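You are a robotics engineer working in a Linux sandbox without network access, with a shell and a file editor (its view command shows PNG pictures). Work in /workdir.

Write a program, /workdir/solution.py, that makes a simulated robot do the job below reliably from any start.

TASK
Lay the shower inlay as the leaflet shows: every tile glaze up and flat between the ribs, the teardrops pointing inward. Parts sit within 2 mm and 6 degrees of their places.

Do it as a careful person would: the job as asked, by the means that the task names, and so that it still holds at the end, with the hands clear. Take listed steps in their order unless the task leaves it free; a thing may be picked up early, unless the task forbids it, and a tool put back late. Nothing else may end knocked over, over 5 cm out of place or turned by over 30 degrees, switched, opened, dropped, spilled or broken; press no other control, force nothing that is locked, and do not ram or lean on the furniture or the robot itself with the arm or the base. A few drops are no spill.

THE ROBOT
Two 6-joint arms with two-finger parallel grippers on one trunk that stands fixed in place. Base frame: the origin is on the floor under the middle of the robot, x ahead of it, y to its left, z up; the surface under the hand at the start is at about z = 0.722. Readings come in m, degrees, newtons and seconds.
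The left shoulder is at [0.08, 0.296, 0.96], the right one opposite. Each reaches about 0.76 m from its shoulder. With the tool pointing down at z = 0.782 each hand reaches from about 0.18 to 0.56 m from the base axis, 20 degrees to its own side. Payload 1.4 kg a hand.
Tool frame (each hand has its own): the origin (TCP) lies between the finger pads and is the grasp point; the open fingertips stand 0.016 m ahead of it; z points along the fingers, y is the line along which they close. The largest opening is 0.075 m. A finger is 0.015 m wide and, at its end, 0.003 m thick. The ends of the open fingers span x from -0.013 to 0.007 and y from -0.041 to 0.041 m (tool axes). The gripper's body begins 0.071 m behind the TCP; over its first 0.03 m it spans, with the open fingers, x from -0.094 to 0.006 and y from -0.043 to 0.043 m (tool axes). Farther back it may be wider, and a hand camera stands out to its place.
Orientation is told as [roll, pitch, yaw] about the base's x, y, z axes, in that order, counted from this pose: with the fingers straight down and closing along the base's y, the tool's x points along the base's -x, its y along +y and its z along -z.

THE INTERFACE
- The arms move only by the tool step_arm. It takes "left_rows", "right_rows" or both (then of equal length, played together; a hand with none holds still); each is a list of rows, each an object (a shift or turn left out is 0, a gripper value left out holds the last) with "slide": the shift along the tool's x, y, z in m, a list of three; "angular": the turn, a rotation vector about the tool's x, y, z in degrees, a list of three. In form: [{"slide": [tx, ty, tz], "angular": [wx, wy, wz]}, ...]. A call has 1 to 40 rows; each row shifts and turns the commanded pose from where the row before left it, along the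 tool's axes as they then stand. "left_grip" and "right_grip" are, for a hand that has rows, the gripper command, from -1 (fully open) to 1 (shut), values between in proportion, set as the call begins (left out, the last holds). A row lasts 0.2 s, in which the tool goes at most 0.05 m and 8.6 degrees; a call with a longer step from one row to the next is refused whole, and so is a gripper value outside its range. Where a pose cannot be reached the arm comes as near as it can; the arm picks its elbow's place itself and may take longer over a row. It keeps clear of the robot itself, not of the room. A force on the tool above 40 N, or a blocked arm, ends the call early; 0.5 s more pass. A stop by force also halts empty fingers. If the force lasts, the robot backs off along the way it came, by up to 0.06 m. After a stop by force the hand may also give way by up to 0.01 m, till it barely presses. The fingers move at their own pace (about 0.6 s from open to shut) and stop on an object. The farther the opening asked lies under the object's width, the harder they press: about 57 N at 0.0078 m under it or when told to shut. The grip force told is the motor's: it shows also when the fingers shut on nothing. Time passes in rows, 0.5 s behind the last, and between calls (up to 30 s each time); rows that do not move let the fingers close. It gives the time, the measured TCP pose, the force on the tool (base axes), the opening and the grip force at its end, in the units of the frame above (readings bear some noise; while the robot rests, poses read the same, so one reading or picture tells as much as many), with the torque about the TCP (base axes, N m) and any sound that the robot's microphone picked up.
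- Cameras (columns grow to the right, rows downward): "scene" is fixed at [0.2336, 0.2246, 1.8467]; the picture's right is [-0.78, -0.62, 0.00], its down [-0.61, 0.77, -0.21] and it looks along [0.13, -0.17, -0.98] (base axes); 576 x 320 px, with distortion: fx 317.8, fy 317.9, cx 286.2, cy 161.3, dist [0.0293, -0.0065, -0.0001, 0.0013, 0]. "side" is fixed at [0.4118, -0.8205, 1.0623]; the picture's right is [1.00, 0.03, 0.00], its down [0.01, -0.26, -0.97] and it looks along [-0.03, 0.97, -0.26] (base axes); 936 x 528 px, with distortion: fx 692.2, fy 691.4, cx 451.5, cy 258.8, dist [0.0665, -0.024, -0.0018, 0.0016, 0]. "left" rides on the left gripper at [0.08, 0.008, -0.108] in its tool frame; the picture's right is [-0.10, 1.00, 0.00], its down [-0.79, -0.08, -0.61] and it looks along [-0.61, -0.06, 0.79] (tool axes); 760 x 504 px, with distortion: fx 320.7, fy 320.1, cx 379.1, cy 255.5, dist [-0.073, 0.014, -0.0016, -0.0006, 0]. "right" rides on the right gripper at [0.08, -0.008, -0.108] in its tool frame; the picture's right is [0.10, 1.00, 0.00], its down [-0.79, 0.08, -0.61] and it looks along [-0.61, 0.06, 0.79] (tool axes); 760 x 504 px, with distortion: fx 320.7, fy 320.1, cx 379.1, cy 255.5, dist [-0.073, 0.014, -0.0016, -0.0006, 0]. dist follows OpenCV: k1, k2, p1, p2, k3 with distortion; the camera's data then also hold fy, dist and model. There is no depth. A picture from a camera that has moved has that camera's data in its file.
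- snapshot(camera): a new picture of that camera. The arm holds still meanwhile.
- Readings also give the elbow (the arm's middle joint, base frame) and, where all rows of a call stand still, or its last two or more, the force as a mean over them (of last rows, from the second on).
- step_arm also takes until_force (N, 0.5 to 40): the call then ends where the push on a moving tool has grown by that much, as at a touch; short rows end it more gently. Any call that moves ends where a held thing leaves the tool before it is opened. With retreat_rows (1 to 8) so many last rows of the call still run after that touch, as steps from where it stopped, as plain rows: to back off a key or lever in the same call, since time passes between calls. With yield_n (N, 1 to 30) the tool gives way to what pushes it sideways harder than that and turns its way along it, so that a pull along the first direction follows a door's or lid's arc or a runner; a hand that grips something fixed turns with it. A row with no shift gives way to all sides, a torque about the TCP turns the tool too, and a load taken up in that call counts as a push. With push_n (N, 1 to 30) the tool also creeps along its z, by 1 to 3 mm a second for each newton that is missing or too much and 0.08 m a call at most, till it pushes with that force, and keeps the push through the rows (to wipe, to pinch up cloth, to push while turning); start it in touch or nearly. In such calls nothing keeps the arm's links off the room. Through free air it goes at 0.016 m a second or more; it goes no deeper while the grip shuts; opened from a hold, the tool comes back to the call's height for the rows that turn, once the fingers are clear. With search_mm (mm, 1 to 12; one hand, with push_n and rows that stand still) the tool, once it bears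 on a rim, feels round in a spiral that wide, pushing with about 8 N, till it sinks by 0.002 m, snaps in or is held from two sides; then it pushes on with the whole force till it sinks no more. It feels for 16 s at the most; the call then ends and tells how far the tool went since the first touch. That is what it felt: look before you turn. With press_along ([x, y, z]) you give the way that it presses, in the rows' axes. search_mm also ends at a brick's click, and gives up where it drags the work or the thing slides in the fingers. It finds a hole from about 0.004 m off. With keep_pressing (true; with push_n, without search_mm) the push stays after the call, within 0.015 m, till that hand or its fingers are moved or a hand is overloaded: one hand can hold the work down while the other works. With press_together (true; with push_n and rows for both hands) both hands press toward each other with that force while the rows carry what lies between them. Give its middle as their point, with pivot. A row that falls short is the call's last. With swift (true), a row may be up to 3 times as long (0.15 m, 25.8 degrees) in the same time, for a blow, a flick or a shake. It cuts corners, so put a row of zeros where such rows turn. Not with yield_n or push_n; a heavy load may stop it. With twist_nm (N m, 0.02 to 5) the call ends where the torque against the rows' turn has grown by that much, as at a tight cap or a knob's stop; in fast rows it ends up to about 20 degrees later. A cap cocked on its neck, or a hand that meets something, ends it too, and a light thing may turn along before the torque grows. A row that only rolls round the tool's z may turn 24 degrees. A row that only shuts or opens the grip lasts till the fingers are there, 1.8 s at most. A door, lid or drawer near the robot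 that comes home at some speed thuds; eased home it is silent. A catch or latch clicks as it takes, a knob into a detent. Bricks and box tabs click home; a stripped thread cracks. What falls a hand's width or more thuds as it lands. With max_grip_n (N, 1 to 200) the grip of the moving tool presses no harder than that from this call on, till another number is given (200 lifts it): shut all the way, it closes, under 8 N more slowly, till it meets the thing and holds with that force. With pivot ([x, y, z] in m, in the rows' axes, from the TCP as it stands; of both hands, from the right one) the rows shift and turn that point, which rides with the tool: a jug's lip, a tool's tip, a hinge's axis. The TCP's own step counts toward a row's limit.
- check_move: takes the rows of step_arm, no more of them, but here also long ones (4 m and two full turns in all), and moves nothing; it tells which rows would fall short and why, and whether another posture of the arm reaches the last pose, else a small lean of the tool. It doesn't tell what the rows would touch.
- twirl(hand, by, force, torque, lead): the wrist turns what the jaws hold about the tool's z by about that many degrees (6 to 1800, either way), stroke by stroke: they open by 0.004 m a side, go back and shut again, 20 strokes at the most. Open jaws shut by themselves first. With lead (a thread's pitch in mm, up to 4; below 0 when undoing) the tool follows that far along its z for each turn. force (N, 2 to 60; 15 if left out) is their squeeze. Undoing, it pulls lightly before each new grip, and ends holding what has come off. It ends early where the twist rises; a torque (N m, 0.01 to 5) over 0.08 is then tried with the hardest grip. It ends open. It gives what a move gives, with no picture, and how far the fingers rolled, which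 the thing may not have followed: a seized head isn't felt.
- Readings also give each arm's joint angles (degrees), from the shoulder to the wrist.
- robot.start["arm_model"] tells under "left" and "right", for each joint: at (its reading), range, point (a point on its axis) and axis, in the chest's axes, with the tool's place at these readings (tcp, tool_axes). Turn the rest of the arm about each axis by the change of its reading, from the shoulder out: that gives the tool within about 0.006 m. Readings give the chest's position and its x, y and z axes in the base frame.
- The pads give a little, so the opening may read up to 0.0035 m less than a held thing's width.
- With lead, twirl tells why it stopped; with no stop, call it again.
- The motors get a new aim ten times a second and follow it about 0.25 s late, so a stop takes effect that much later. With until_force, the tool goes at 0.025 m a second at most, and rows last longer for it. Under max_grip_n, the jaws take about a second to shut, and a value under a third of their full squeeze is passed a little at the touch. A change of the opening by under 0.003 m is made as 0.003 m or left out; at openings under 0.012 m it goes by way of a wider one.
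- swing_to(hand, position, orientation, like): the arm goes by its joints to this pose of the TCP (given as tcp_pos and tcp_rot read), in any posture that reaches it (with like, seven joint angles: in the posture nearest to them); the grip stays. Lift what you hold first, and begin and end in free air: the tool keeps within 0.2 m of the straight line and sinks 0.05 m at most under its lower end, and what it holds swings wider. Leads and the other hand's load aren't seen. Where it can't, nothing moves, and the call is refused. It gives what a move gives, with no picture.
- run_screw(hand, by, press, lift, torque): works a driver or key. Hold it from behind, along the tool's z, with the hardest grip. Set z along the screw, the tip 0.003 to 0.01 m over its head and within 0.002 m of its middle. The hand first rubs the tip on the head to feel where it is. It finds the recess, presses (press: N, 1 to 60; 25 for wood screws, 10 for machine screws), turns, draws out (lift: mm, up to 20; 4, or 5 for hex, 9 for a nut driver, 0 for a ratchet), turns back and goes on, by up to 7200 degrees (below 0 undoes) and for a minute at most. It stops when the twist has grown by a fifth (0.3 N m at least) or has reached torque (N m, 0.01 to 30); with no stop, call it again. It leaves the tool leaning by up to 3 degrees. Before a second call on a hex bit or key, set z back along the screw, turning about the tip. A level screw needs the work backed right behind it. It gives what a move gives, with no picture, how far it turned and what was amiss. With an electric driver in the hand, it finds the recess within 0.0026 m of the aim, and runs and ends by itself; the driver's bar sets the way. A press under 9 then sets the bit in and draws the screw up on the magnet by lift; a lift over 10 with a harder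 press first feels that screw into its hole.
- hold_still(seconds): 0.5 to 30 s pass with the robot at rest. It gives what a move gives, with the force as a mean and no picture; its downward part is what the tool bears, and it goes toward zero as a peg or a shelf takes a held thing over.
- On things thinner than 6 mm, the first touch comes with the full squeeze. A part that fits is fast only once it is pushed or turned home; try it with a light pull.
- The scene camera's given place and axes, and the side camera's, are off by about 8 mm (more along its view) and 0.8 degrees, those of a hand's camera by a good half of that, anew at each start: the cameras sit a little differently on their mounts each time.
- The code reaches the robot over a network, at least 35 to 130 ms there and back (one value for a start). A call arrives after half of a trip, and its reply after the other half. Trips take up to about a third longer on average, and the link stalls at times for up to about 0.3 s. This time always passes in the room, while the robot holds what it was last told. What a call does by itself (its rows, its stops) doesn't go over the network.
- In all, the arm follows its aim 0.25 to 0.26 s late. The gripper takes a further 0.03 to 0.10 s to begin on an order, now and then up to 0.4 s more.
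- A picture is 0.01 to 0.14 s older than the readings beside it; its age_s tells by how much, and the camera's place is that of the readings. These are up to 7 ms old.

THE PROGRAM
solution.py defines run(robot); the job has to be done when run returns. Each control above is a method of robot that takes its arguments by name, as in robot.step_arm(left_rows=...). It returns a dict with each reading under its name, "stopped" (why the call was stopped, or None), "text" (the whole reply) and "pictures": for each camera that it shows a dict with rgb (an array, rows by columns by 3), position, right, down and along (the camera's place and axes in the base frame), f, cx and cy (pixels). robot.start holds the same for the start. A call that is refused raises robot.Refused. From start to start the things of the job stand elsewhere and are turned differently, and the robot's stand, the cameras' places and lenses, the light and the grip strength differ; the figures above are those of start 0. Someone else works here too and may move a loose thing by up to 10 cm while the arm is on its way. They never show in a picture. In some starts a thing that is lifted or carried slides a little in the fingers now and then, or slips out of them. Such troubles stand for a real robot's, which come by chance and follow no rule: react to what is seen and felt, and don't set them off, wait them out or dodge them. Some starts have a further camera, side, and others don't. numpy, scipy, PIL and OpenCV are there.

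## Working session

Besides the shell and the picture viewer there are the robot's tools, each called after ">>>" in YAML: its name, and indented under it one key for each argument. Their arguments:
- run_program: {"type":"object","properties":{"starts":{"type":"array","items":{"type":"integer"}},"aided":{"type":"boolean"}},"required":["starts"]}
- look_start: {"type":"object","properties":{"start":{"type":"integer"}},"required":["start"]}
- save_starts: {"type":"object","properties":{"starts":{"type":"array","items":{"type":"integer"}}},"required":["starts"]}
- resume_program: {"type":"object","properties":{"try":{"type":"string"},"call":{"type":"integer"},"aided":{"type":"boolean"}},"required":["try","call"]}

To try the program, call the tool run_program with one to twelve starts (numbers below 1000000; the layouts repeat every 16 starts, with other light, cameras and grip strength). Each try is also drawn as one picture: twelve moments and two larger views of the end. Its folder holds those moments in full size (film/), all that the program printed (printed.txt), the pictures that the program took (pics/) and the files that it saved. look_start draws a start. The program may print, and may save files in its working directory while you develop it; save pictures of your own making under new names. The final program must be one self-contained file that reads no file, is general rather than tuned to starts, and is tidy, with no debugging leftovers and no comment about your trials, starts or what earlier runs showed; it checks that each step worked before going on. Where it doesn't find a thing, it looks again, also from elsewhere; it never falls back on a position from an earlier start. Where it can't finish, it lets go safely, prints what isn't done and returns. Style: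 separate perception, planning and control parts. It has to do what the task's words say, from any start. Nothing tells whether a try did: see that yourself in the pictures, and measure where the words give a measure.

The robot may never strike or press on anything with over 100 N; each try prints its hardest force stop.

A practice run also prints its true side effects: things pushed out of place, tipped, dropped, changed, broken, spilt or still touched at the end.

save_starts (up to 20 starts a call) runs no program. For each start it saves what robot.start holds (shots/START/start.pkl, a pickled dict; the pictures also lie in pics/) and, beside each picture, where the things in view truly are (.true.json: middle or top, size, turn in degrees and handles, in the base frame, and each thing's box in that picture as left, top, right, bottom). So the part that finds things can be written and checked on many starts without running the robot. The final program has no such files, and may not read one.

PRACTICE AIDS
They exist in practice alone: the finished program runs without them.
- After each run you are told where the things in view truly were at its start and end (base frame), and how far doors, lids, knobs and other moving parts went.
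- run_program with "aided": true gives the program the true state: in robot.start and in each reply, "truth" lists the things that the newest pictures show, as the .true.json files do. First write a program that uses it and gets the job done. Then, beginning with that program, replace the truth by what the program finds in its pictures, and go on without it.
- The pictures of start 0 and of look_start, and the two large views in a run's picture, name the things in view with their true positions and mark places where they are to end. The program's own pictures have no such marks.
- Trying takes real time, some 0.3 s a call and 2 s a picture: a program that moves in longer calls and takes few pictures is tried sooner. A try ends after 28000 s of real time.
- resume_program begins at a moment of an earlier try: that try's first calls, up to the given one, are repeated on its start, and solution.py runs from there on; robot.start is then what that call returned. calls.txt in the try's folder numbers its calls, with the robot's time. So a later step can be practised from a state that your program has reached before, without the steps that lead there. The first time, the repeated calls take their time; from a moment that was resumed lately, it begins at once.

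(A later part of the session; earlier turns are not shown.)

>>> run_program:
  starts: [0]
  aided: true

```text
start 0: the program ran to its end; ended at 65 s after 80 calls; force stops 0; side effects: none; picture: runs/004_start0/film.png
truly, at the start (base frame, m): teardrop tile middle [0.288, -0.143, 0.727], turned 15.0 degrees; white octagon tile middle [0.486, -0.044, 0.727], turned -91.0 degrees; white octagon tile middle [0.385, 0.423, 0.727], turned -92.0 degrees; teardrop tile middle [0.299, 0.321, 0.727], turned 90.0 degrees; white octagon tile middle [0.295, -0.026, 0.727], turned -79.0 degrees; red octagon tile middle [0.565, -0.144, 0.727], turned -90.0 degrees; red octagon tile middle [0.261, 0.401, 0.727], turned -104.0 degrees; white octagon tile middle [0.408, -0.059, 0.727], turned -89.0 degrees; teardrop tile middle [0.612, 0.214, 0.727], turned -149.0 degrees; white octagon tile middle [0.498, 0.342, 0.727], turned -88.0 degrees; white octagon tile middle [0.461, 0.421, 0.727], turned -79.0 degrees; teardrop tile middle [0.411, -0.144, 0.727], turned -172.0 degrees; black dot tile middle [0.349, -0.244, 0.727], turned -110.0 degrees; yellow dot tile middle [0.373, 0.536, 0.727], turned -71.0 degrees; black dot tile middle [0.279, -0.239, 0.727], turned -84.0 degrees; black dot tile middle [0.366, 0.481, 0.727], turned -65.0 degrees
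truly, at the end (base frame, m): teardrop tile middle [0.288, -0.143, 0.727], turned 15.0 degrees; white octagon tile middle [0.486, -0.044, 0.727], turned -91.0 degrees; white octagon tile middle [0.385, 0.423, 0.727], turned -92.0 degrees; teardrop tile middle [0.299, 0.321, 0.727], turned 90.0 degrees; white octagon tile middle [0.295, -0.026, 0.727], turned -79.0 degrees; red octagon tile middle [0.565, -0.144, 0.727], turned -90.0 degrees; red octagon tile middle [0.261, 0.401, 0.727], turned -104.0 degrees; white octagon tile middle [0.408, -0.059, 0.727], turned -89.0 degrees; teardrop tile middle [0.612, 0.214, 0.727], turned -149.0 degrees; white octagon tile middle [0.498, 0.342, 0.727], turned -88.0 degrees; white octagon tile middle [0.461, 0.421, 0.727], turned -79.0 degrees; teardrop tile middle [0.411, -0.144, 0.727], turned -172.0 degrees; black dot tile middle [0.349, -0.244, 0.727], turned -110.0 degrees; yellow dot tile middle [0.373, 0.536, 0.727], turned -71.0 degrees; black dot tile middle [0.279, -0.239, 0.727], turned -84.0 degrees; black dot tile middle [0.366, 0.481, 0.727], turned -65.0 degrees
 [ -5.3  19.2 -43.2] rot [ -9.31  -9.74 -35.26] F [-0.6, -0.2, -0.2] w 0.075 stop None q [17.6, 34.9, 0.0, 111.5, 24.0, 80.9, -17.0]
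ax2 t 54.4 cmd [0.4   0.16  0.806] [0. 0. 0.] err mm [ -5.3  20.1 -43. ] rot [ -9.34  -9.84 -35.26] F [0.3, 0.2, -1.0] w 0.075 stop None q [17.5, 34.6, 0.0, 111.5, 24.1, 80.9, -17.0]
ax2 t 55.2 cmd [0.4   0.16  0.807] [0. 0. 0.] err mm [ -5.2  20.1 -44. ] rot [ -9.33  -9.85 -35.16] F [0.2, -0.1, -0.5] w 0.075 stop None q [17.5, 34.6, 0.0, 111.5, 24.1, 80.9, -17.0]
ax2 t 55.9 cmd [0.4   0.16  0.808] [0. 0. 0.] err mm [ -5.6  19.5 -44. ] rot [ -9.31  -9.74 -35.26] F [-0.1, -0.1, -1.0] w 0.075 stop None q [17.6, 34.6, 0.0, 111.4, 24.5, 80.9, -17.0]
ax2 t 56.7 cmd [0.4   0.16  0.807] [0. 0. 0.] err mm [ -6.3  20.2 -43.4] rot [ -9.27  -9.65 -35.15] F [1.0, -0.1, -0.4] w 0.075 stop None q [17.6, 34.6, 0.0, 111.6, 24.4, 80.9, -17.0]
ax2 t 57.5 cmd [0.4   0.16  0.806] [0. 0. 0.] err mm [ -6.3  20.2 -42.4] rot [ -9.27  -9.65 -35.15] F [0.5, 0.5, -0.5] w 0.075 stop None q [17.6, 34.5, 0.0, 111.6, 24.4, 80.9, -17.0]
ax2 t 58.2 cmd [0.4   0.16  0.805] [0. 0. 0.] err mm [ -6.6  20.3 -41.9] rot [ -9.24  -9.55 -35.15] F [-0.3, 0.6, 1.1] w 0.075 stop None q [17.6, 34.6, 0.0, 111.6, 24.3, 80.9, -17.0]
ax2 t 59.0 cmd [0.4   0.16  0.804] [0. 0. 0.] err mm [ -5.9  19.4 -41.9] rot [ -9.27  -9.65 -35.15] F [-0.6, 1.0, 0.4] w 0.075 stop None q [17.6, 34.8, 0.0, 111.5, 24.0, 80.9, -16.9]
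ax2 t 59.7 cmd [0.4   0.16  0.803] [0. 0. 0.] err mm [ -5.7  19.  -41.9] rot [ -9.3   -9.75 -35.16] F [-0.3, 0.4, 0.3] w 0.075 stop None q [17.7, 34.9, 0.0, 111.6, 23.8, 80.9, -16.9]
ax2 t 60.5 cmd [0.4   0.16  0.802] [0. 0. 0.] err mm [ -5.6  19.3 -41.7] rot [ -9.37  -9.62 -35.16] F [-0.8, 0.6, 0.1] w 0.075 stop None q [17.6, 35.1, 0.0, 111.5, 23.8, 80.9, -16.9]
ax2 t 61.2 cmd [0.4   0.16  0.801] [0. 0. 0.] err mm [ -5.3  19.5 -41.5] rot [ -9.37  -9.62 -35.16] F [-2.4, 0.7, 0.5] w 0.075 stop None q [17.6, 35.3, 0.0, 111.4, 23.7, 80.9, -16.9]
ax2 t 62.0 cmd [0.4  0.16 0.8 ] [0. 0. 0.] err mm [ -4.2  18.7 -41. ] rot [ -9.3   -9.75 -35.16] F [-0.2, 0.3, 0.6] w 0.075 stop None q [17.7, 35.5, 0.0, 111.3, 23.6, 80.9, -16.9]
snap shut ['stopped', 'text', 'taken', 'truth', 'pictures'] 0.8120238780975342 ['left']
snap half ['stopped', 'text', 'taken', 'truth', 'pictures'] 0.8933122158050537 ['left']
 t 65.4 cmd [0.4  0.16 0.8 ] [0. 0. 0.] err mm [ -4.5  18.  -41.5] rot [ -9.31  -9.74 -35.26] F [1.0, 0.0, 0.3] w 0.0381 stop None q [17.8, 35.6, 0.0, 111.2, 23.5, 80.9, -16.9]
```

```bash
cd /workdir; ls runs/004_start0 runs/004_start0/pics; cut -c1-300 runs/004_start0/printed.txt | sed -n '22,75p'
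```

```text
runs/004_start0:
calls.txt
film
film.png
log.pkl
pics
printed.txt
solution.py

runs/004_start0/pics:
000_left.json
000_left.png
000_right.json
000_right.png
000_scene.json
000_scene.png
000_side.json
000_side.png
003_left.json
003_left.png
006_left.json
006_left.png
008_left.json
008_left.png
010_left.json
010_left.png
012_left.json
012_left.png
015_left.json
015_left.png
017_left.json
017_left.png
019_left.json
019_left.png
022_left.json
022_left.png
024_left.json
024_left.png
026_left.json
026_left.png
029_left.json
029_left.png
031_left.json
031_left.png
089_left.json
089_left.png
092_left.json
092_left.png
chest axes: [[1.0, 0.0, 0.0], [0.0, 1.0, 0.0], [0.0, 0.0, 1.0]]
dict_keys(['stopped', 'text', 't', 'left_tcp_pos', 'left_tcp_rot', 'left_force', 'left_torque', 'left_gripper_width', 'left_finger_force', 'left_joint angles', 'left_elbow', 'right_tcp_pos', 'right_tcp_rot', 'right_force', 'right_torque', 'right_gripper_width', 'right_finger_force', 'right_joint ang
0 t 4.3 cmd [0.4  0.16 0.86] [0. 0. 0.] err mm [-0.5  3.1  1.3] rot [ 0.   0.2 -0.2] F [-2.0, 0.8, 0.0] w 0.075 stop None q [19.7, 34.1, 0.0, 87.5, 58.6, 89.9, 19.4]
snap 0 ['stopped', 'text', 'taken', 'truth', 'pictures'] 0.8278164863586426 ['left']
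1 t 5.4 cmd [0.4  0.16 0.8 ] [0. 0. 0.] err mm [0.6 0.3 0.8] rot [-0.1  0.  -0.2] F [0.4, -0.1, 0.7] w 0.075 stop None q [20.0, 39.7, 0.0, 93.0, 47.3, 89.9, 19.7]
snap 1 ['stopped', 'text', 'taken', 'truth', 'pictures'] 1.0005922317504883 ['left']
2 t 6.4 cmd [0.4  0.16 0.77] [0. 0. 0.] err mm [ 0.4 -0.1  0.3] rot [-0.1  0.1 -0.2] F [0.5, 0.2, 1.4] w 0.075 stop None q [20.0, 43.2, 0.0, 94.7, 42.1, 89.9, 19.8]
snap 2 ['stopped', 'text', 'taken', 'truth', 'pictures'] 0.7388262748718262 ['left']
3 t 7.6 cmd [0.33 0.11 0.77] [0. 0. 0.] err mm [-3.  -1.2 -0.9] rot [-0.1  0.3 -0.3] F [1.8, -1.6, -0.4] w 0.075 stop None q [31.5, 35.9, 0.0, 108.6, 35.7, 89.7, 31.2]
snap 3 ['stopped', 'text', 'taken', 'truth', 'pictures'] 0.6811425685882568 ['left']
4 t 9.0 cmd [0.33 0.2  0.77] [0. 0. 0.] err mm [-1.7  1.  -1.8] rot [ 0.1  0.2 -0. ] F [1.8, -0.7, -0.4] w 0.075 stop None q [17.6, 30.0, 0.0, 119.4, 30.8, 90.1, 17.6]
snap 4 ['stopped', 'text', 'taken', 'truth', 'pictures'] 0.8678359985351562 ['left']
5 t 10.4 cmd [0.45 0.2  0.77] [0. 0. 0.] err mm [1.1 0.7 0. ] rot [0.2 0.  0. ] F [-2.5, 0.5, 0.5] w 0.075 stop None q [12.9, 50.4, 0.0, 81.3, 48.4, 90.2, 12.9]
snap 5 ['stopped', 'text', 'taken', 'truth', 'pictures'] 0.9927945137023926 ['left']
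6 t 12.3 cmd [0.4  0.16 0.77] [ 0.  0. 45.] err mm [-0.5  0.8 -0.6] rot [-0.    0.28  0.1 ] F [1.6, -0.7, -0.8] w 0.075 stop None q [16.2, 39.4, 0.0, 102.1, 38.7, 89.9, 61.3]
snap 6 ['stopped', 'text', 'taken', 'truth', 'pictures'] 0.8010704517364502 ['left']
7 t 15.3 cmd [0.4  0.16 0.77] [  0.   0. -45.] err mm [ 0.6 -0.8 -0.2] rot [-0.    0.14  0.2 ] F [-1.4, 0.3, -0.4] w 0.075 stop None q [24.7, 43.4, 0.0, 94.5, 42.2, 89.9, -20.0]
snap 7 ['stopped', 'text', 'taken', 'truth', 'pictures'] 0.9126861095428467 ['left']
8 t 17.1 cmd [0.4  0.16 0.77] [  0.   0. -90.] err mm [-0.2  0.5  0.1] rot [0.2 0.1 0.4] F [-0.8, 0.7, 0.8] w 0.075 stop None q [28.4, 39.4, 0.0, 101.9, 38.9, 90.1, -61.2]
snap 8 ['stopped', 'text', 'taken', 'truth', 'pictures'] 1.1609246730804443 ['left']
9 t 19.3 cmd [0.45 0.16 0.85] [ 0. 30.  0.] err mm [-20.3   1.3 -31.4] rot [ -9.28 -10.   -35.63] F [-0.5, -0.2, 0.8] w 0.075 stop None q [21.9, 66.3, 0.0, 45.0, 87.3, 89.2, -15.5]
snap 9 ['stopped', 'text', 'taken', 'truth', 'pictures'] 1.0397422313690186 ['left']
10 t 20.4 cmd [0.45 0.16 0.8 ] [ 0. 30.  0.] err mm [-15.5  -7.8 -31.7] rot [ -9.2   -9.82 -35.53] F [-1.5, 0.6, 0.7] w 0.075 stop None q [22.7, 73.7, 0.0, 41.8, 83.2, 88.9, -14.7]
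snap 10 ['stopped', 'text', 'taken', 'truth', 'pictures'] 0.7843334674835205 ['left']
11 t 22.4 cmd [0.5  0.16 0.9 ] [  0. -25.   0.] err mm [-36.1 -17.3 -25.4] rot [ -9.36  -9.57 -35.4 ] F [1.9, -0.8, -0.4] w 0.075 stop None q [16.4, 20.0, 0.0, 110.6, 15.4, 73.8, -12.8]
snap 11 ['stopped', 'text', 'taken', 'truth', 'pictures'] 1.0116722583770752 ['left']
12 t 23.6 cmd [0.58 0.16 0.9 ] [  0. -25.   0.] err mm [-52.1 -62.7  -8.3] rot [ -9.68  -9.8  -35.47] F [-3.3, 0.6, 0.2] w 0.075 stop None q [19.5, 33.6, 0.0, 86.1, 25.4, 75.2, -10.1]
snap 12 ['stopped', 'text', 'taken', 'truth', 'pictures'] 0.9437775611877441 ['left']
 t 25.6 cmd [0.4  0.16 0.8 ] [0. 0. 0.] err mm [ -5.8  16.7 -42.8] rot [ -9.74  -9.83 -35.1 ] F [0.3, -0.1, 3.7] w 0.075 stop None q [17.8, 35.6, 0.0, 111.6, 23.0, 80.5, -16.6]
ax0 t 26.4 cmd [0.401 0.16  0.8  ] [0. 0. 0.] err mm [ -6.7  16.7 -42.7] rot [ -9.8   -9.71 -35.01] F [-1.6, -1.0, 2.2] w 0.075 stop None q [17.8, 35.7, 0.0, 111.5, 23.2, 80.5, -16.6]
ax0 t 27.1 cmd [0.402 0.16  0.8  ] [0. 0. 0.] err mm [ -6.8  16.2 -41.9] rot [ -9.71  -9.73 -35.1 ] F [-1.1, 0.0, -0.1] w 0.075 stop None q [17.8, 35.7, 0.0, 111.2, 23.4, 80.5, -16.6]
ax0 t 27.9 cmd [0.403 0.16  0.8  ] [0. 0. 0.] err mm [ -5.3  15.7 -41.4] rot [ -9.77  -9.93 -35.1 ] F [-2.7, 0.2, 0.9] w 0.075 stop None q [17.8, 35.9, 0.0, 110.7, 23.5, 80.5, -16.6]
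ax0 t 28.6 cmd [0.404 0.16  0.8  ] [0. 0. 0.] err mm [ -5.8  15.1 -40.3] rot [ -9.77  -9.93 -35.1 ] F [-0.3, -0.4, 0.2] w 0.075 stop None q [17.9, 35.8, 0.0, 110.5, 23.7, 80.5, -16.6]
ax0 t 29.4 cmd [0.405 0.16  0.8  ] [0. 0. 0.] err mm [ -5.6  15.1 -39.9] rot [ -9.77  -9.93 -35.1 ] F [-0.9, 0.8, 1.3] w 0.075 stop None q [17.8, 35.9, 0.0, 110.2, 23.9, 80.5, -16.6]
ax0 t 30.2 cmd [0.406 0.16  0.8  ] [0. 0. 0.] err mm [ -6.6  15.1 -39.9] rot [ -9.77  -9.93 -35.1 ] F [-0.9, -0.3, 1.2] w 0.075 stop None q [17.8, 35.9, 0.0, 110.2, 23.9, 80.5, -16.6]
ax0 t 30.9 cmd [0.407 0.16  0.8  ] [0. 0. 0.] err mm [ -6.7  13.9 -39.8] rot [ -9.78  -9.92 -35.2 ] F [-1.7, -0.5, -0.2] w 0.075 stop None q [17.9, 36.1, 0.0, 109.7, 24.2, 80.5, -16.6]
ax0 t 31.7 cmd [0.408 0.16  0.8  ] [0. 0. 0.] err mm [ -7.3  13.5 -40.3] rot [ -9.78  -9.92 -35.2 ] F [-0.7, 1.0, 1.1] w 0.075 stop None q [18.0, 36.3, 0.0, 109.6, 24.2, 80.5, -16.6]
ax0 t 32.4 cmd [0.407 0.16  0.8  ] [0. 0. 0.] err mm [ -6.1  14.7 -41. ] rot [ -9.74  -9.83 -35.1 ] F [-0.8, 0.1, 0.6] w 0.075 stop None q [17.8, 36.4, 0.0, 109.6, 24.2, 80.5, -16.6]
ax0 t 33.2 cmd [0.406 0.16  0.8  ] [0. 0. 0.] err mm [ -5.2  14.8 -40.9] rot [ -9.74  -9.83 -35.1 ] F [1.2, 0.3, 0.5] w 0.075 stop None q [17.8, 36.4, 0.0, 109.6, 24.2, 80.5, -16.6]
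ax0 t 33.9 cmd [0.405 0.16  0.8  ] [0. 0. 0.] err mm [ -5.6  14.9 -41. ] rot [ -9.78  -9.92 -35.2 ] F [1.2, -0.5, -0.2] w 0.075 stop None q [17.8, 36.2, 0.0, 110.1, 23.9, 80.5, -16.7]
ax0 t 34.7 cmd [0.404 0.16  0.8  ] [0. 0. 0.] err mm [ -5.3  15.7 -41.3] rot [ -9.74  -9.83 -35.1 ] F [0.9, -1.0, 0.6] w 0.075 stop None q [17.8, 36.1, 0.0, 110.3, 23.8, 80.5, -16.7]
ax0 t 35.5 cmd [0.403 0.16  0.8  ] [0. 0. 0.] err mm [ -4.3  15.7 -41.4] rot [ -9.74  -9.83 -35.1 ] F [1.6, -1.0, 0.6] w 0.075 stop None q [17.8, 36.1, 0.0, 110.3, 23.8, 80.5, -16.7]
ax0 t 36.2 cmd [0.402 0.16  0.8  ] [0. 0. 0.] err mm [ -5.6  16.4 -41.8] rot [ -9.69  -9.63 -35.19] F [1.1, -0.8, -0.7] w 0.075 stop None q [17.8, 35.9, 0.0, 110.7, 23.8, 80.5, -16.7]
ax0 t 37.0 cmd [0.401 0.16  0.8  ] [0. 0. 0.] err mm [ -4.6  16.8 -41.9] rot [ -9.74  -9.83 -35.1 ] F [1.0, -0.3, -0.4] w 0.075 stop None q [17.7, 35.8, 0.0, 111.0, 23.4, 80.5, -16.8]
ax0 t 37.7 cmd [0.4  0.16 0.8 ] [0. 0. 0.] err mm [ -3.7  16.9 -42. ] rot [ -9.74  -9.83 -35.1 ] F [1.2, -0.5, 1.4] w 0.075 stop None q [17.7, 35.8, 0.0, 111.1, 23.3, 80.5, -16.8]
ax1 t 38.5 cmd [0.4   0.161 0.8  ] [0. 0. 0.] err mm [ -3.8  17.1 -42. ] rot [ -9.74  -9.83 -35.1 ] F [1.5, -1.6, 0.4] w 0.075 stop None q [17.5, 35.7, 0.0, 111.2, 23.3, 80.4, -16.9]
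ax1 t 39.2 cmd [0.4   0.162 0.8  ] [0. 0. 0.] err mm [ -2.8  17.1 -41.7] rot [ -9.74  -9.83 -35.1 ] F [-0.7, -0.1, 0.1] w 0.075 stop None q [17.3, 35.8, 0.0, 111.1, 23.4, 80.4, -17.1]
ax1 t 40.0 cmd [0.4   0.163 0.8  ] [0. 0. 0.] err mm [ -2.8  16.6 -41.7] rot [ -9.74  -9.83 -35.1 ] F [-1.1, 0.4, -0.4] w 0.075 stop None q [17.2, 35.8, 0.0, 111.1, 23.4, 80.4, -17.2]
ax1 t 40.8 cmd [0.4   0.164 0.8  ] [0. 0. 0.] err mm [ -2.4  16.7 -42.1] rot [ -9.74  -9.83 -35.1 ] F [0.3, 0.5, 0.3] w 0.075 stop None q [17.1, 35.8, 0.0, 111.1, 23.4, 80.4, -17.3]
ax1 t 41.5 cmd [0.4   0.165 0.8  ] [0. 0. 0.] err mm [ -2.6  16.3 -42.3] rot [ -9.74  -9.83 -35.1 ] F [-0.5, -0.4, -0.1] w 0.075 stop None q [17.0, 35.8, 0.0, 111.1, 23.4, 80.4, -17.4]
ax1 t 42.3 cmd [0.4   0.166 0.8  ] [0. 0. 0.] err mm [ -2.1  16.  -42.2] rot [ -9.73  -9.84 -35.  ] F [0.4, -0.1, -0.7] w 0.075 stop None q [16.9, 35.8, 0.0, 111.1, 23.4, 80.4, -17.5]
ax1 t 43.0 cmd [0.4   0.167 0.8  ] [0. 0. 0.] err mm [ -1.1  16.5 -42. ] rot [ -9.63  -9.87 -34.99] F [-1.0, -0.9, 0.2] w 0.075 stop None q [16.7, 35.9, 0.0, 110.9, 23.6, 80.4, -17.7]
ax1 t 43.8 cmd [0.4   0.168 0.8  ] [0. 0. 0.] err mm [ -0.2  15.9 -42.7] rot [ -9.63  -9.87 -34.99] F [-0.6, 0.1, 0.5] w 0.075 stop None q [16.6, 36.1, 0.0, 110.7, 23.6, 80.4, -17.8]
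ax1 t 44.5 cmd [0.4   0.167 0.8  ] [0. 0. 0.] err mm [ -0.5  16.3 -42.8] rot [ -9.64  -9.86 -35.09] F [0.7, 0.6, 0.8] w 0.075 stop None q [16.7, 36.1, 0.0, 110.7, 23.6, 80.4, -17.8]
```

View /workdir/runs/004_start0/film.png

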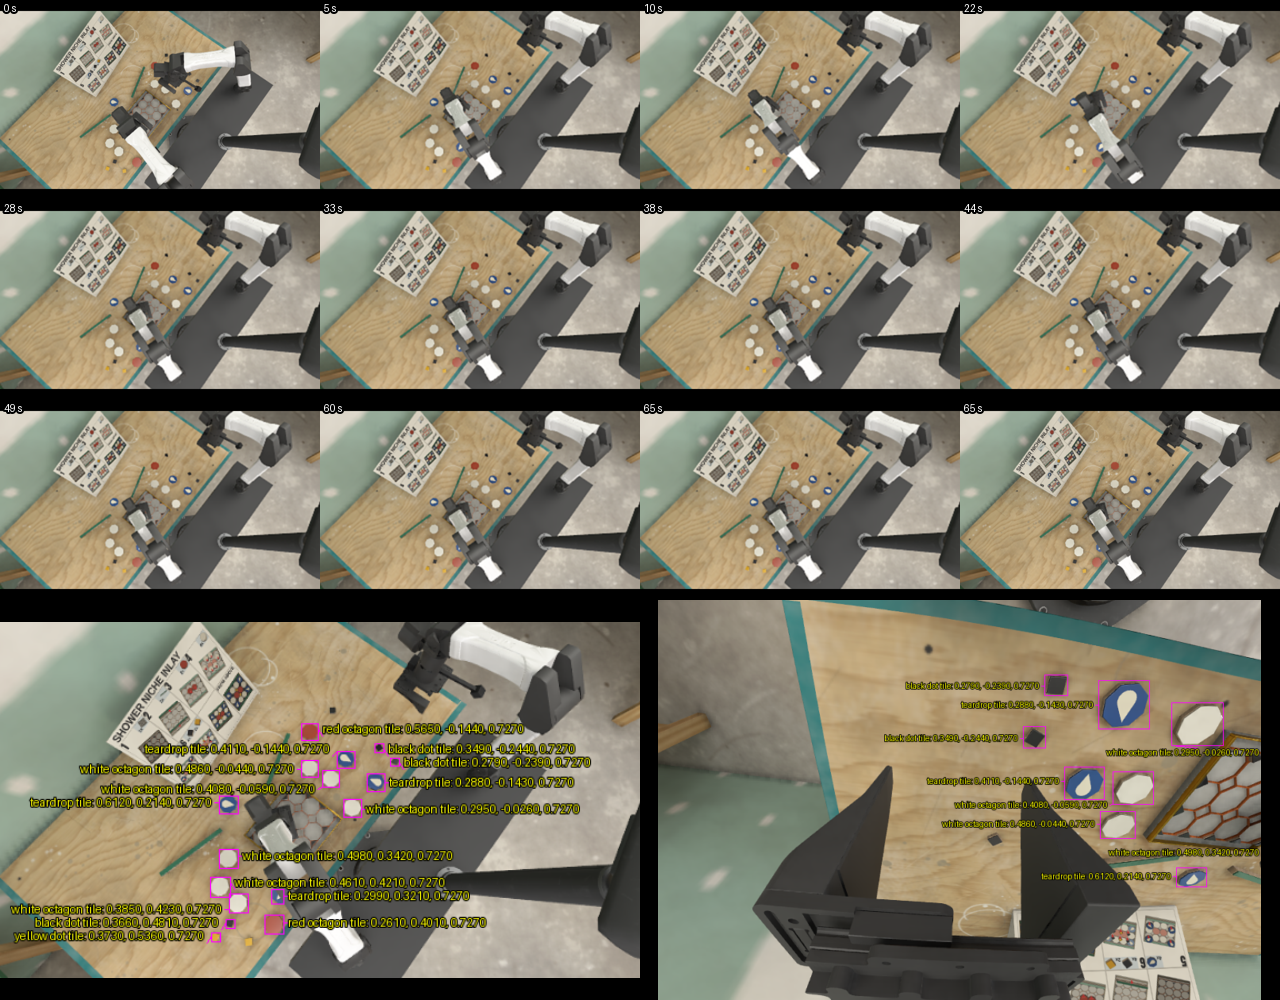

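```bash
cd /workdir; python3 -c "
import pickle,cv2,numpy as np
log=pickle.load(open('runs/004_start0/log.pkl','rb'))
print(log[9][2]['text']); print(log[9][2].keys()); print(log[0][1]['text'],log[0][1]['taken'])
ims=[l[1]['pictures']['left']['rgb'][...,::-1] for l in log]
cv2.imwrite('tmp/a.png',np.vstack([np.hstack(ims[i*2:i*2+2]) for i in range(3)]))
cv2.imwrite('tmp/b.png',np.vstack([np.hstack(ims[i*2:i*2+2]) for i in range(3,6)]))
cv2.imwrite('tmp/c.png',np.vstack([np.hstack(ims[13:15]) ]))
"
```

```text
t: 19.3
left_tcp_pos: [0.4297, 0.1613, 0.8186]
left_tcp_rot: [-5.9, 17.7, -38.2]
left_force: [-0.5, -0.2, 0.8]
left_torque: [0.02, 0.0, -0.01]
left_gripper_width: 0.075
left_finger_force: 0.0
left_joint angles: [21.9, 66.3, 0.0, 45.0, 87.3, 89.2, -15.5]
left_elbow: [0.303, 0.2021, 1.0661]
left hand out of reach, approached as far as the arm can: row 8 (row 8: joint 4 at its end (1 is at the shoulder); short by 0.007 m and 6.0 degrees)
right_tcp_pos: [0.3009, -0.3491, 0.9515]
right_tcp_rot: [-0.4, 0.1, -0.1]
right_force: [0.0, -0.4, -0.3]
right_torque: [-0.02, 0.03, -0.04]
right_gripper_width: 0.075
right_finger_force: 0.0
right_joint angles: [-9.6, 4.1, 0.0, 106.8, 69.1, 90.4, -9.5]
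right_elbow: [0.0981, -0.306, 1.2232]
left joints allow a turn about the tool's z of: [100.0, -130.0]
chest position: [-0.0002, -0.0, 0.96]
chest axes: [[1.0, 0.0, 0.0], [0.0, 1.0, 0.0], [0.0, 0.0, 1.0]]
dict_keys(['stopped', 'text', 't', 'left_tcp_pos', 'left_tcp_rot', 'left_force', 'left_torque', 'left_gripper_width', 'left_finger_force', 'left_joint angles', 'left_elbow', 'left hand out of reach, approached as far as the arm can', 'right_tcp_pos', 'right_tcp_rot', 'right_force', 'right_torque', 'right_gripper_width', 'right_finger_force', 'right_joint angles', 'right_elbow', "left joints allow a turn about the tool's z of", 'chest position', 'chest axes', 'truth', 'pictures'])
taken 
```

View /workdir/tmp/a.png

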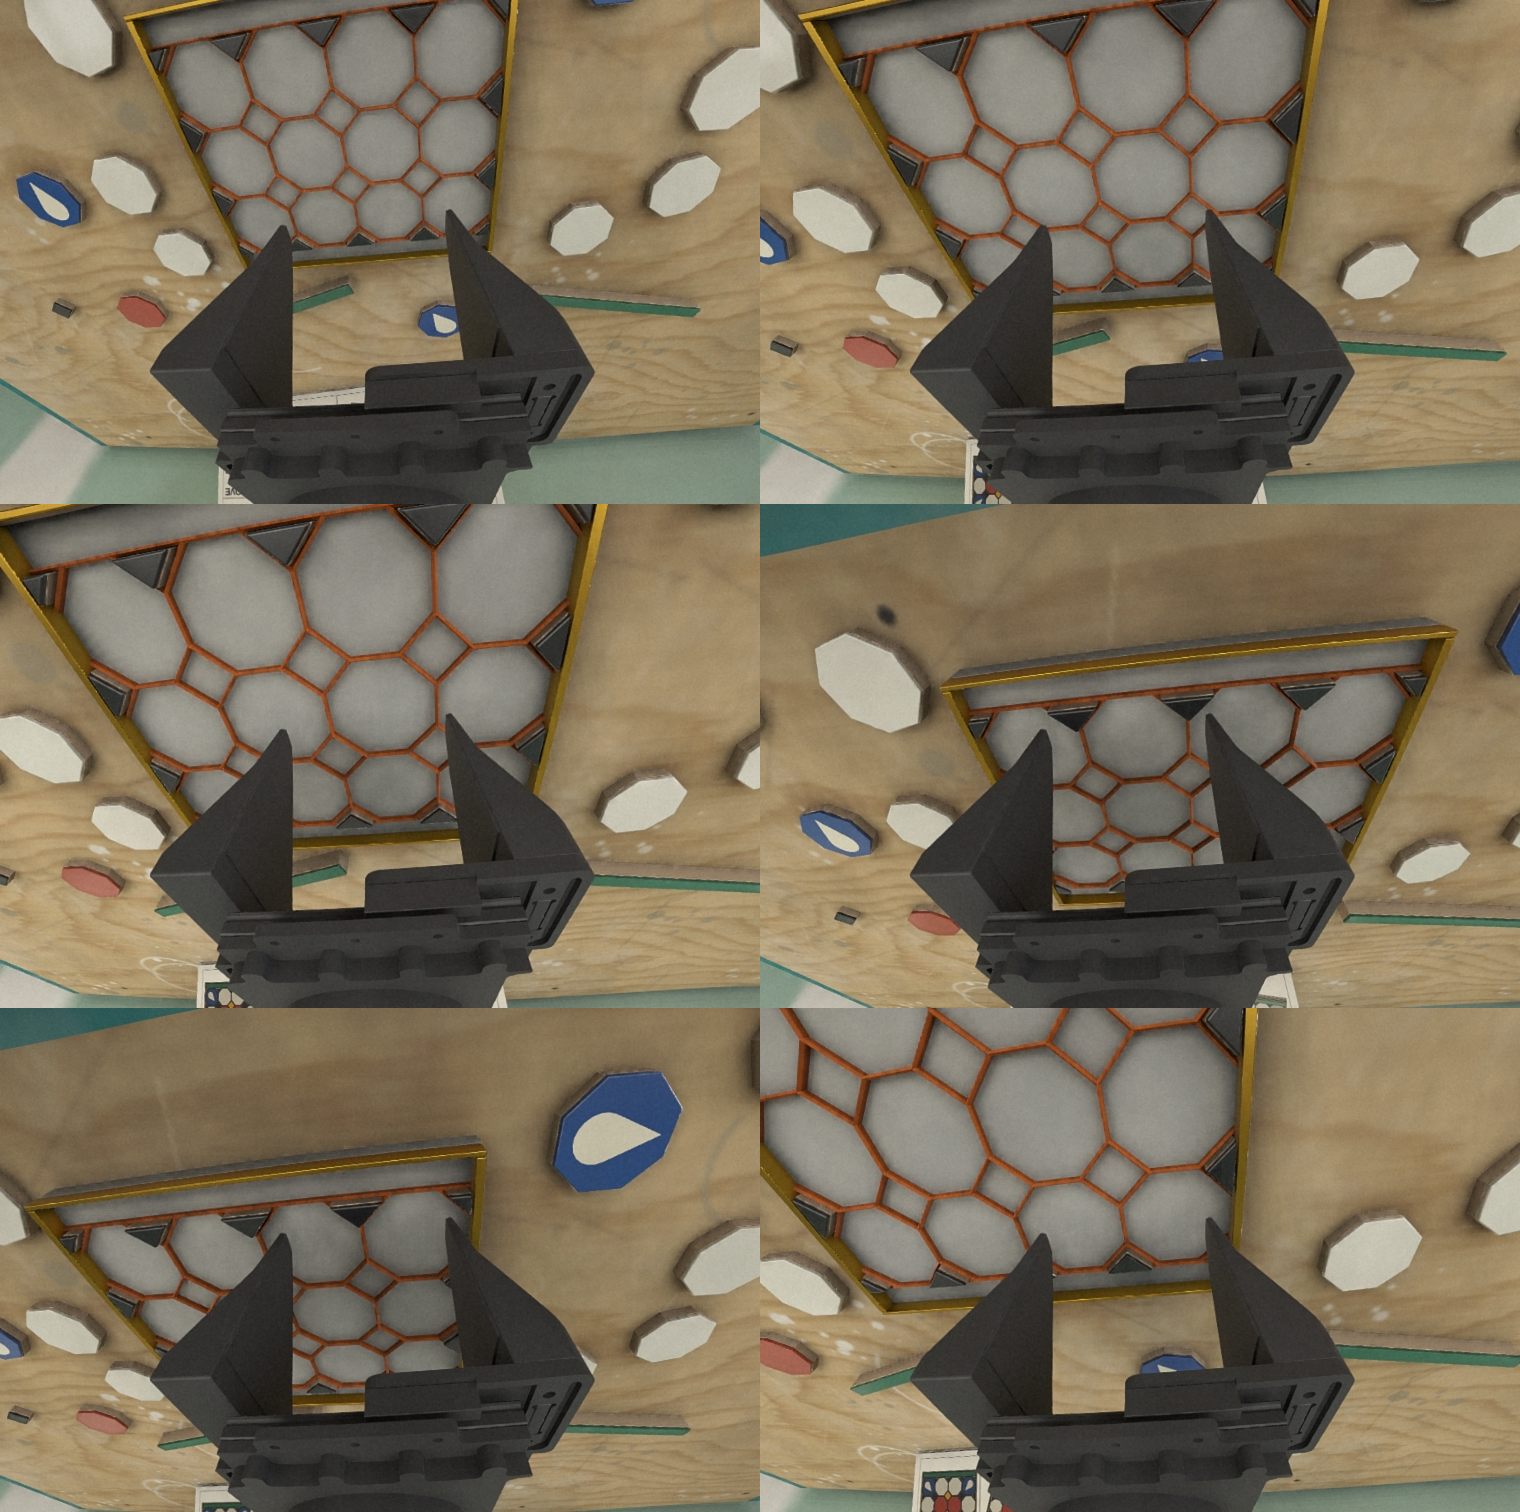

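View /workdir/tmp/b.png

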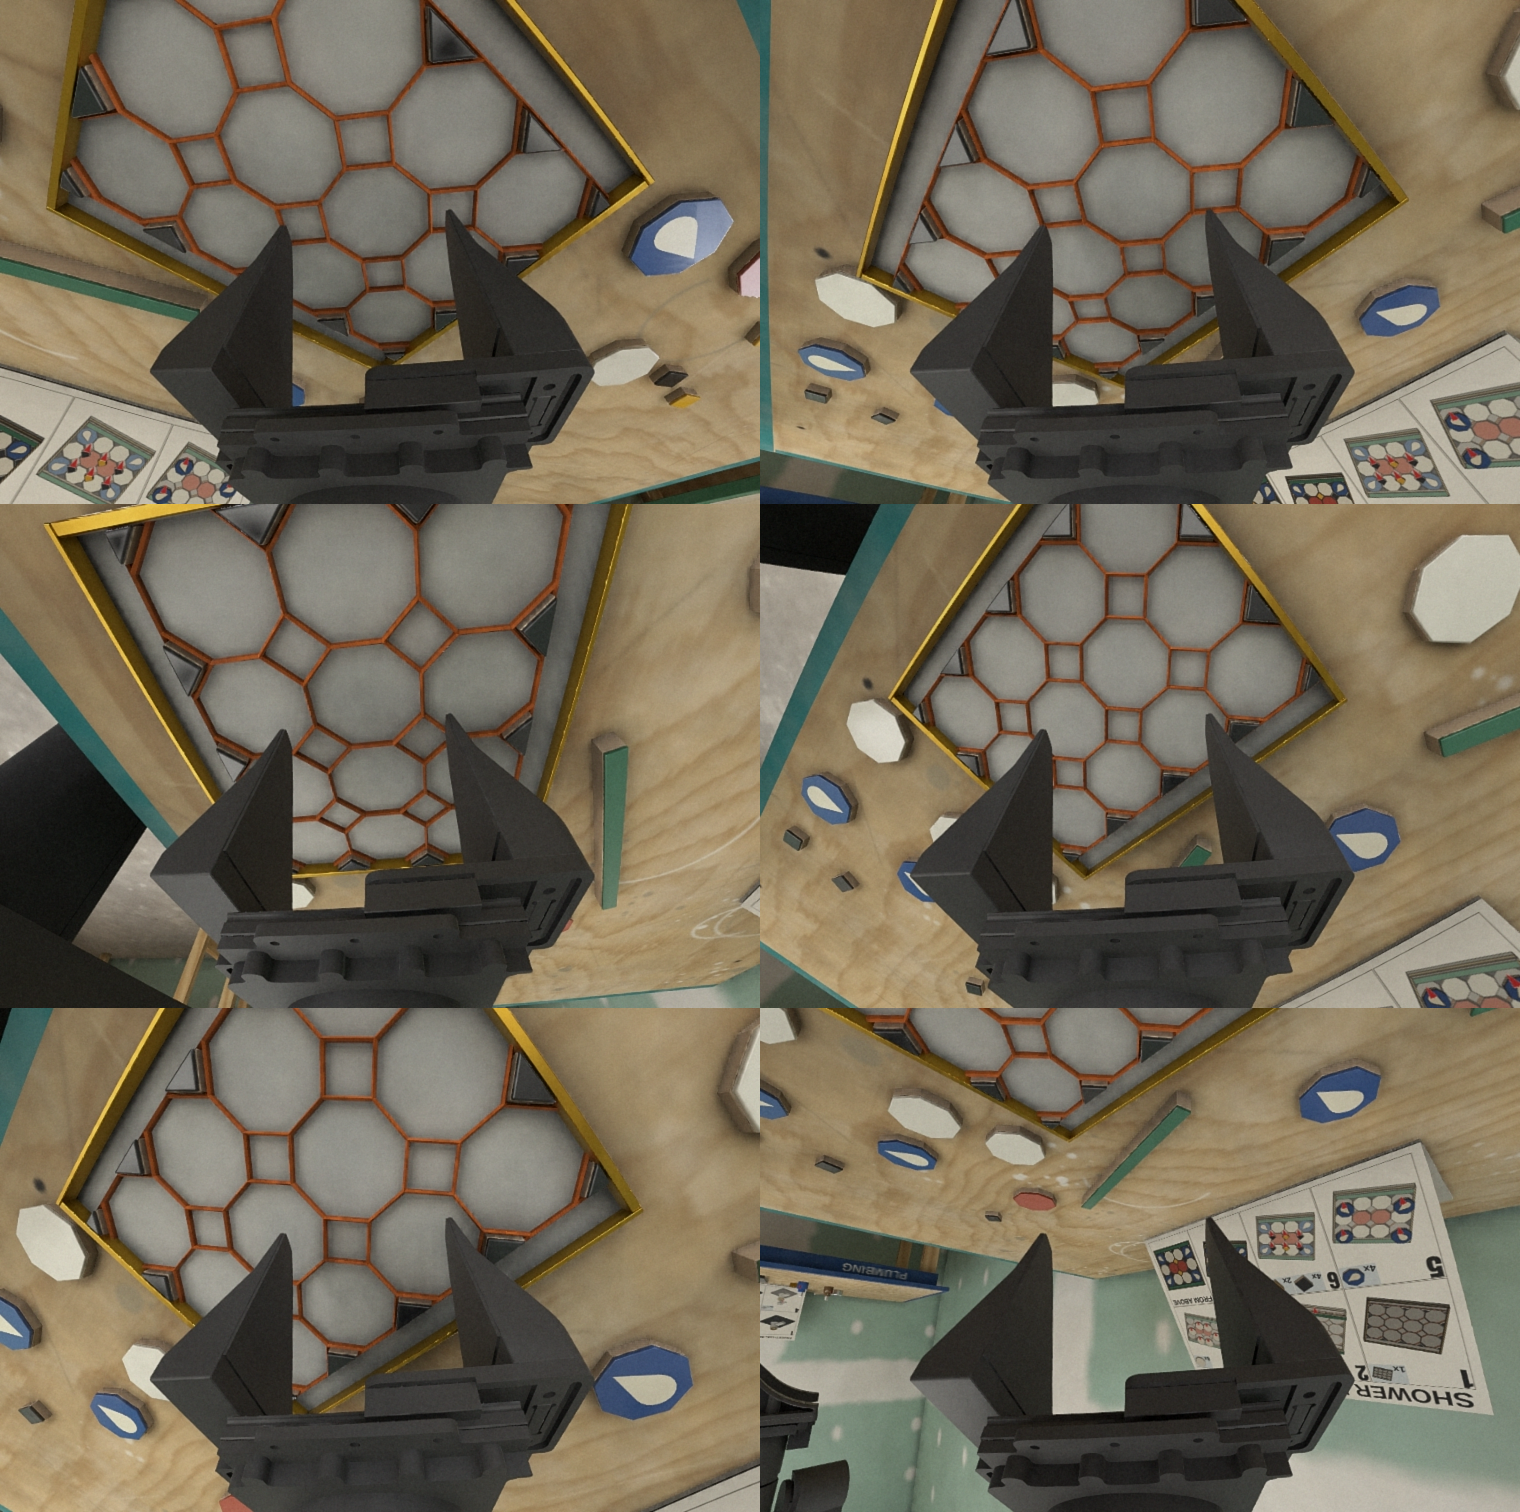

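```bash
cd /workdir; python3 -c "
import pickle,cv2,numpy as np
log=pickle.load(open('runs/004_start0/log.pkl','rb'))
ims=[l[1]['pictures']['left']['rgb'][...,::-1] for l in log]
g=lambda im:(255*(im/255.)**0.7).astype(np.uint8)
cv2.imwrite('tmp/a.png',np.vstack([cv2.resize(g(ims[6][0:260,380:760]),None,fx=3.5,fy=3.5,interpolation=cv2.INTER_CUBIC),cv2.resize(g(ims[6][0:260,0:380]),None,fx=3.5,fy=3.5,interpolation=cv2.INTER_CUBIC)]))
cv2.imwrite('tmp/c.png',np.vstack([cv2.resize(g(ims[i][130:430,190:570]),None,fx=2.5,fy=2.5,interpolation=cv2.INTER_CUBIC) for i in (13,14)]))
"
```

```text
(no output)
```

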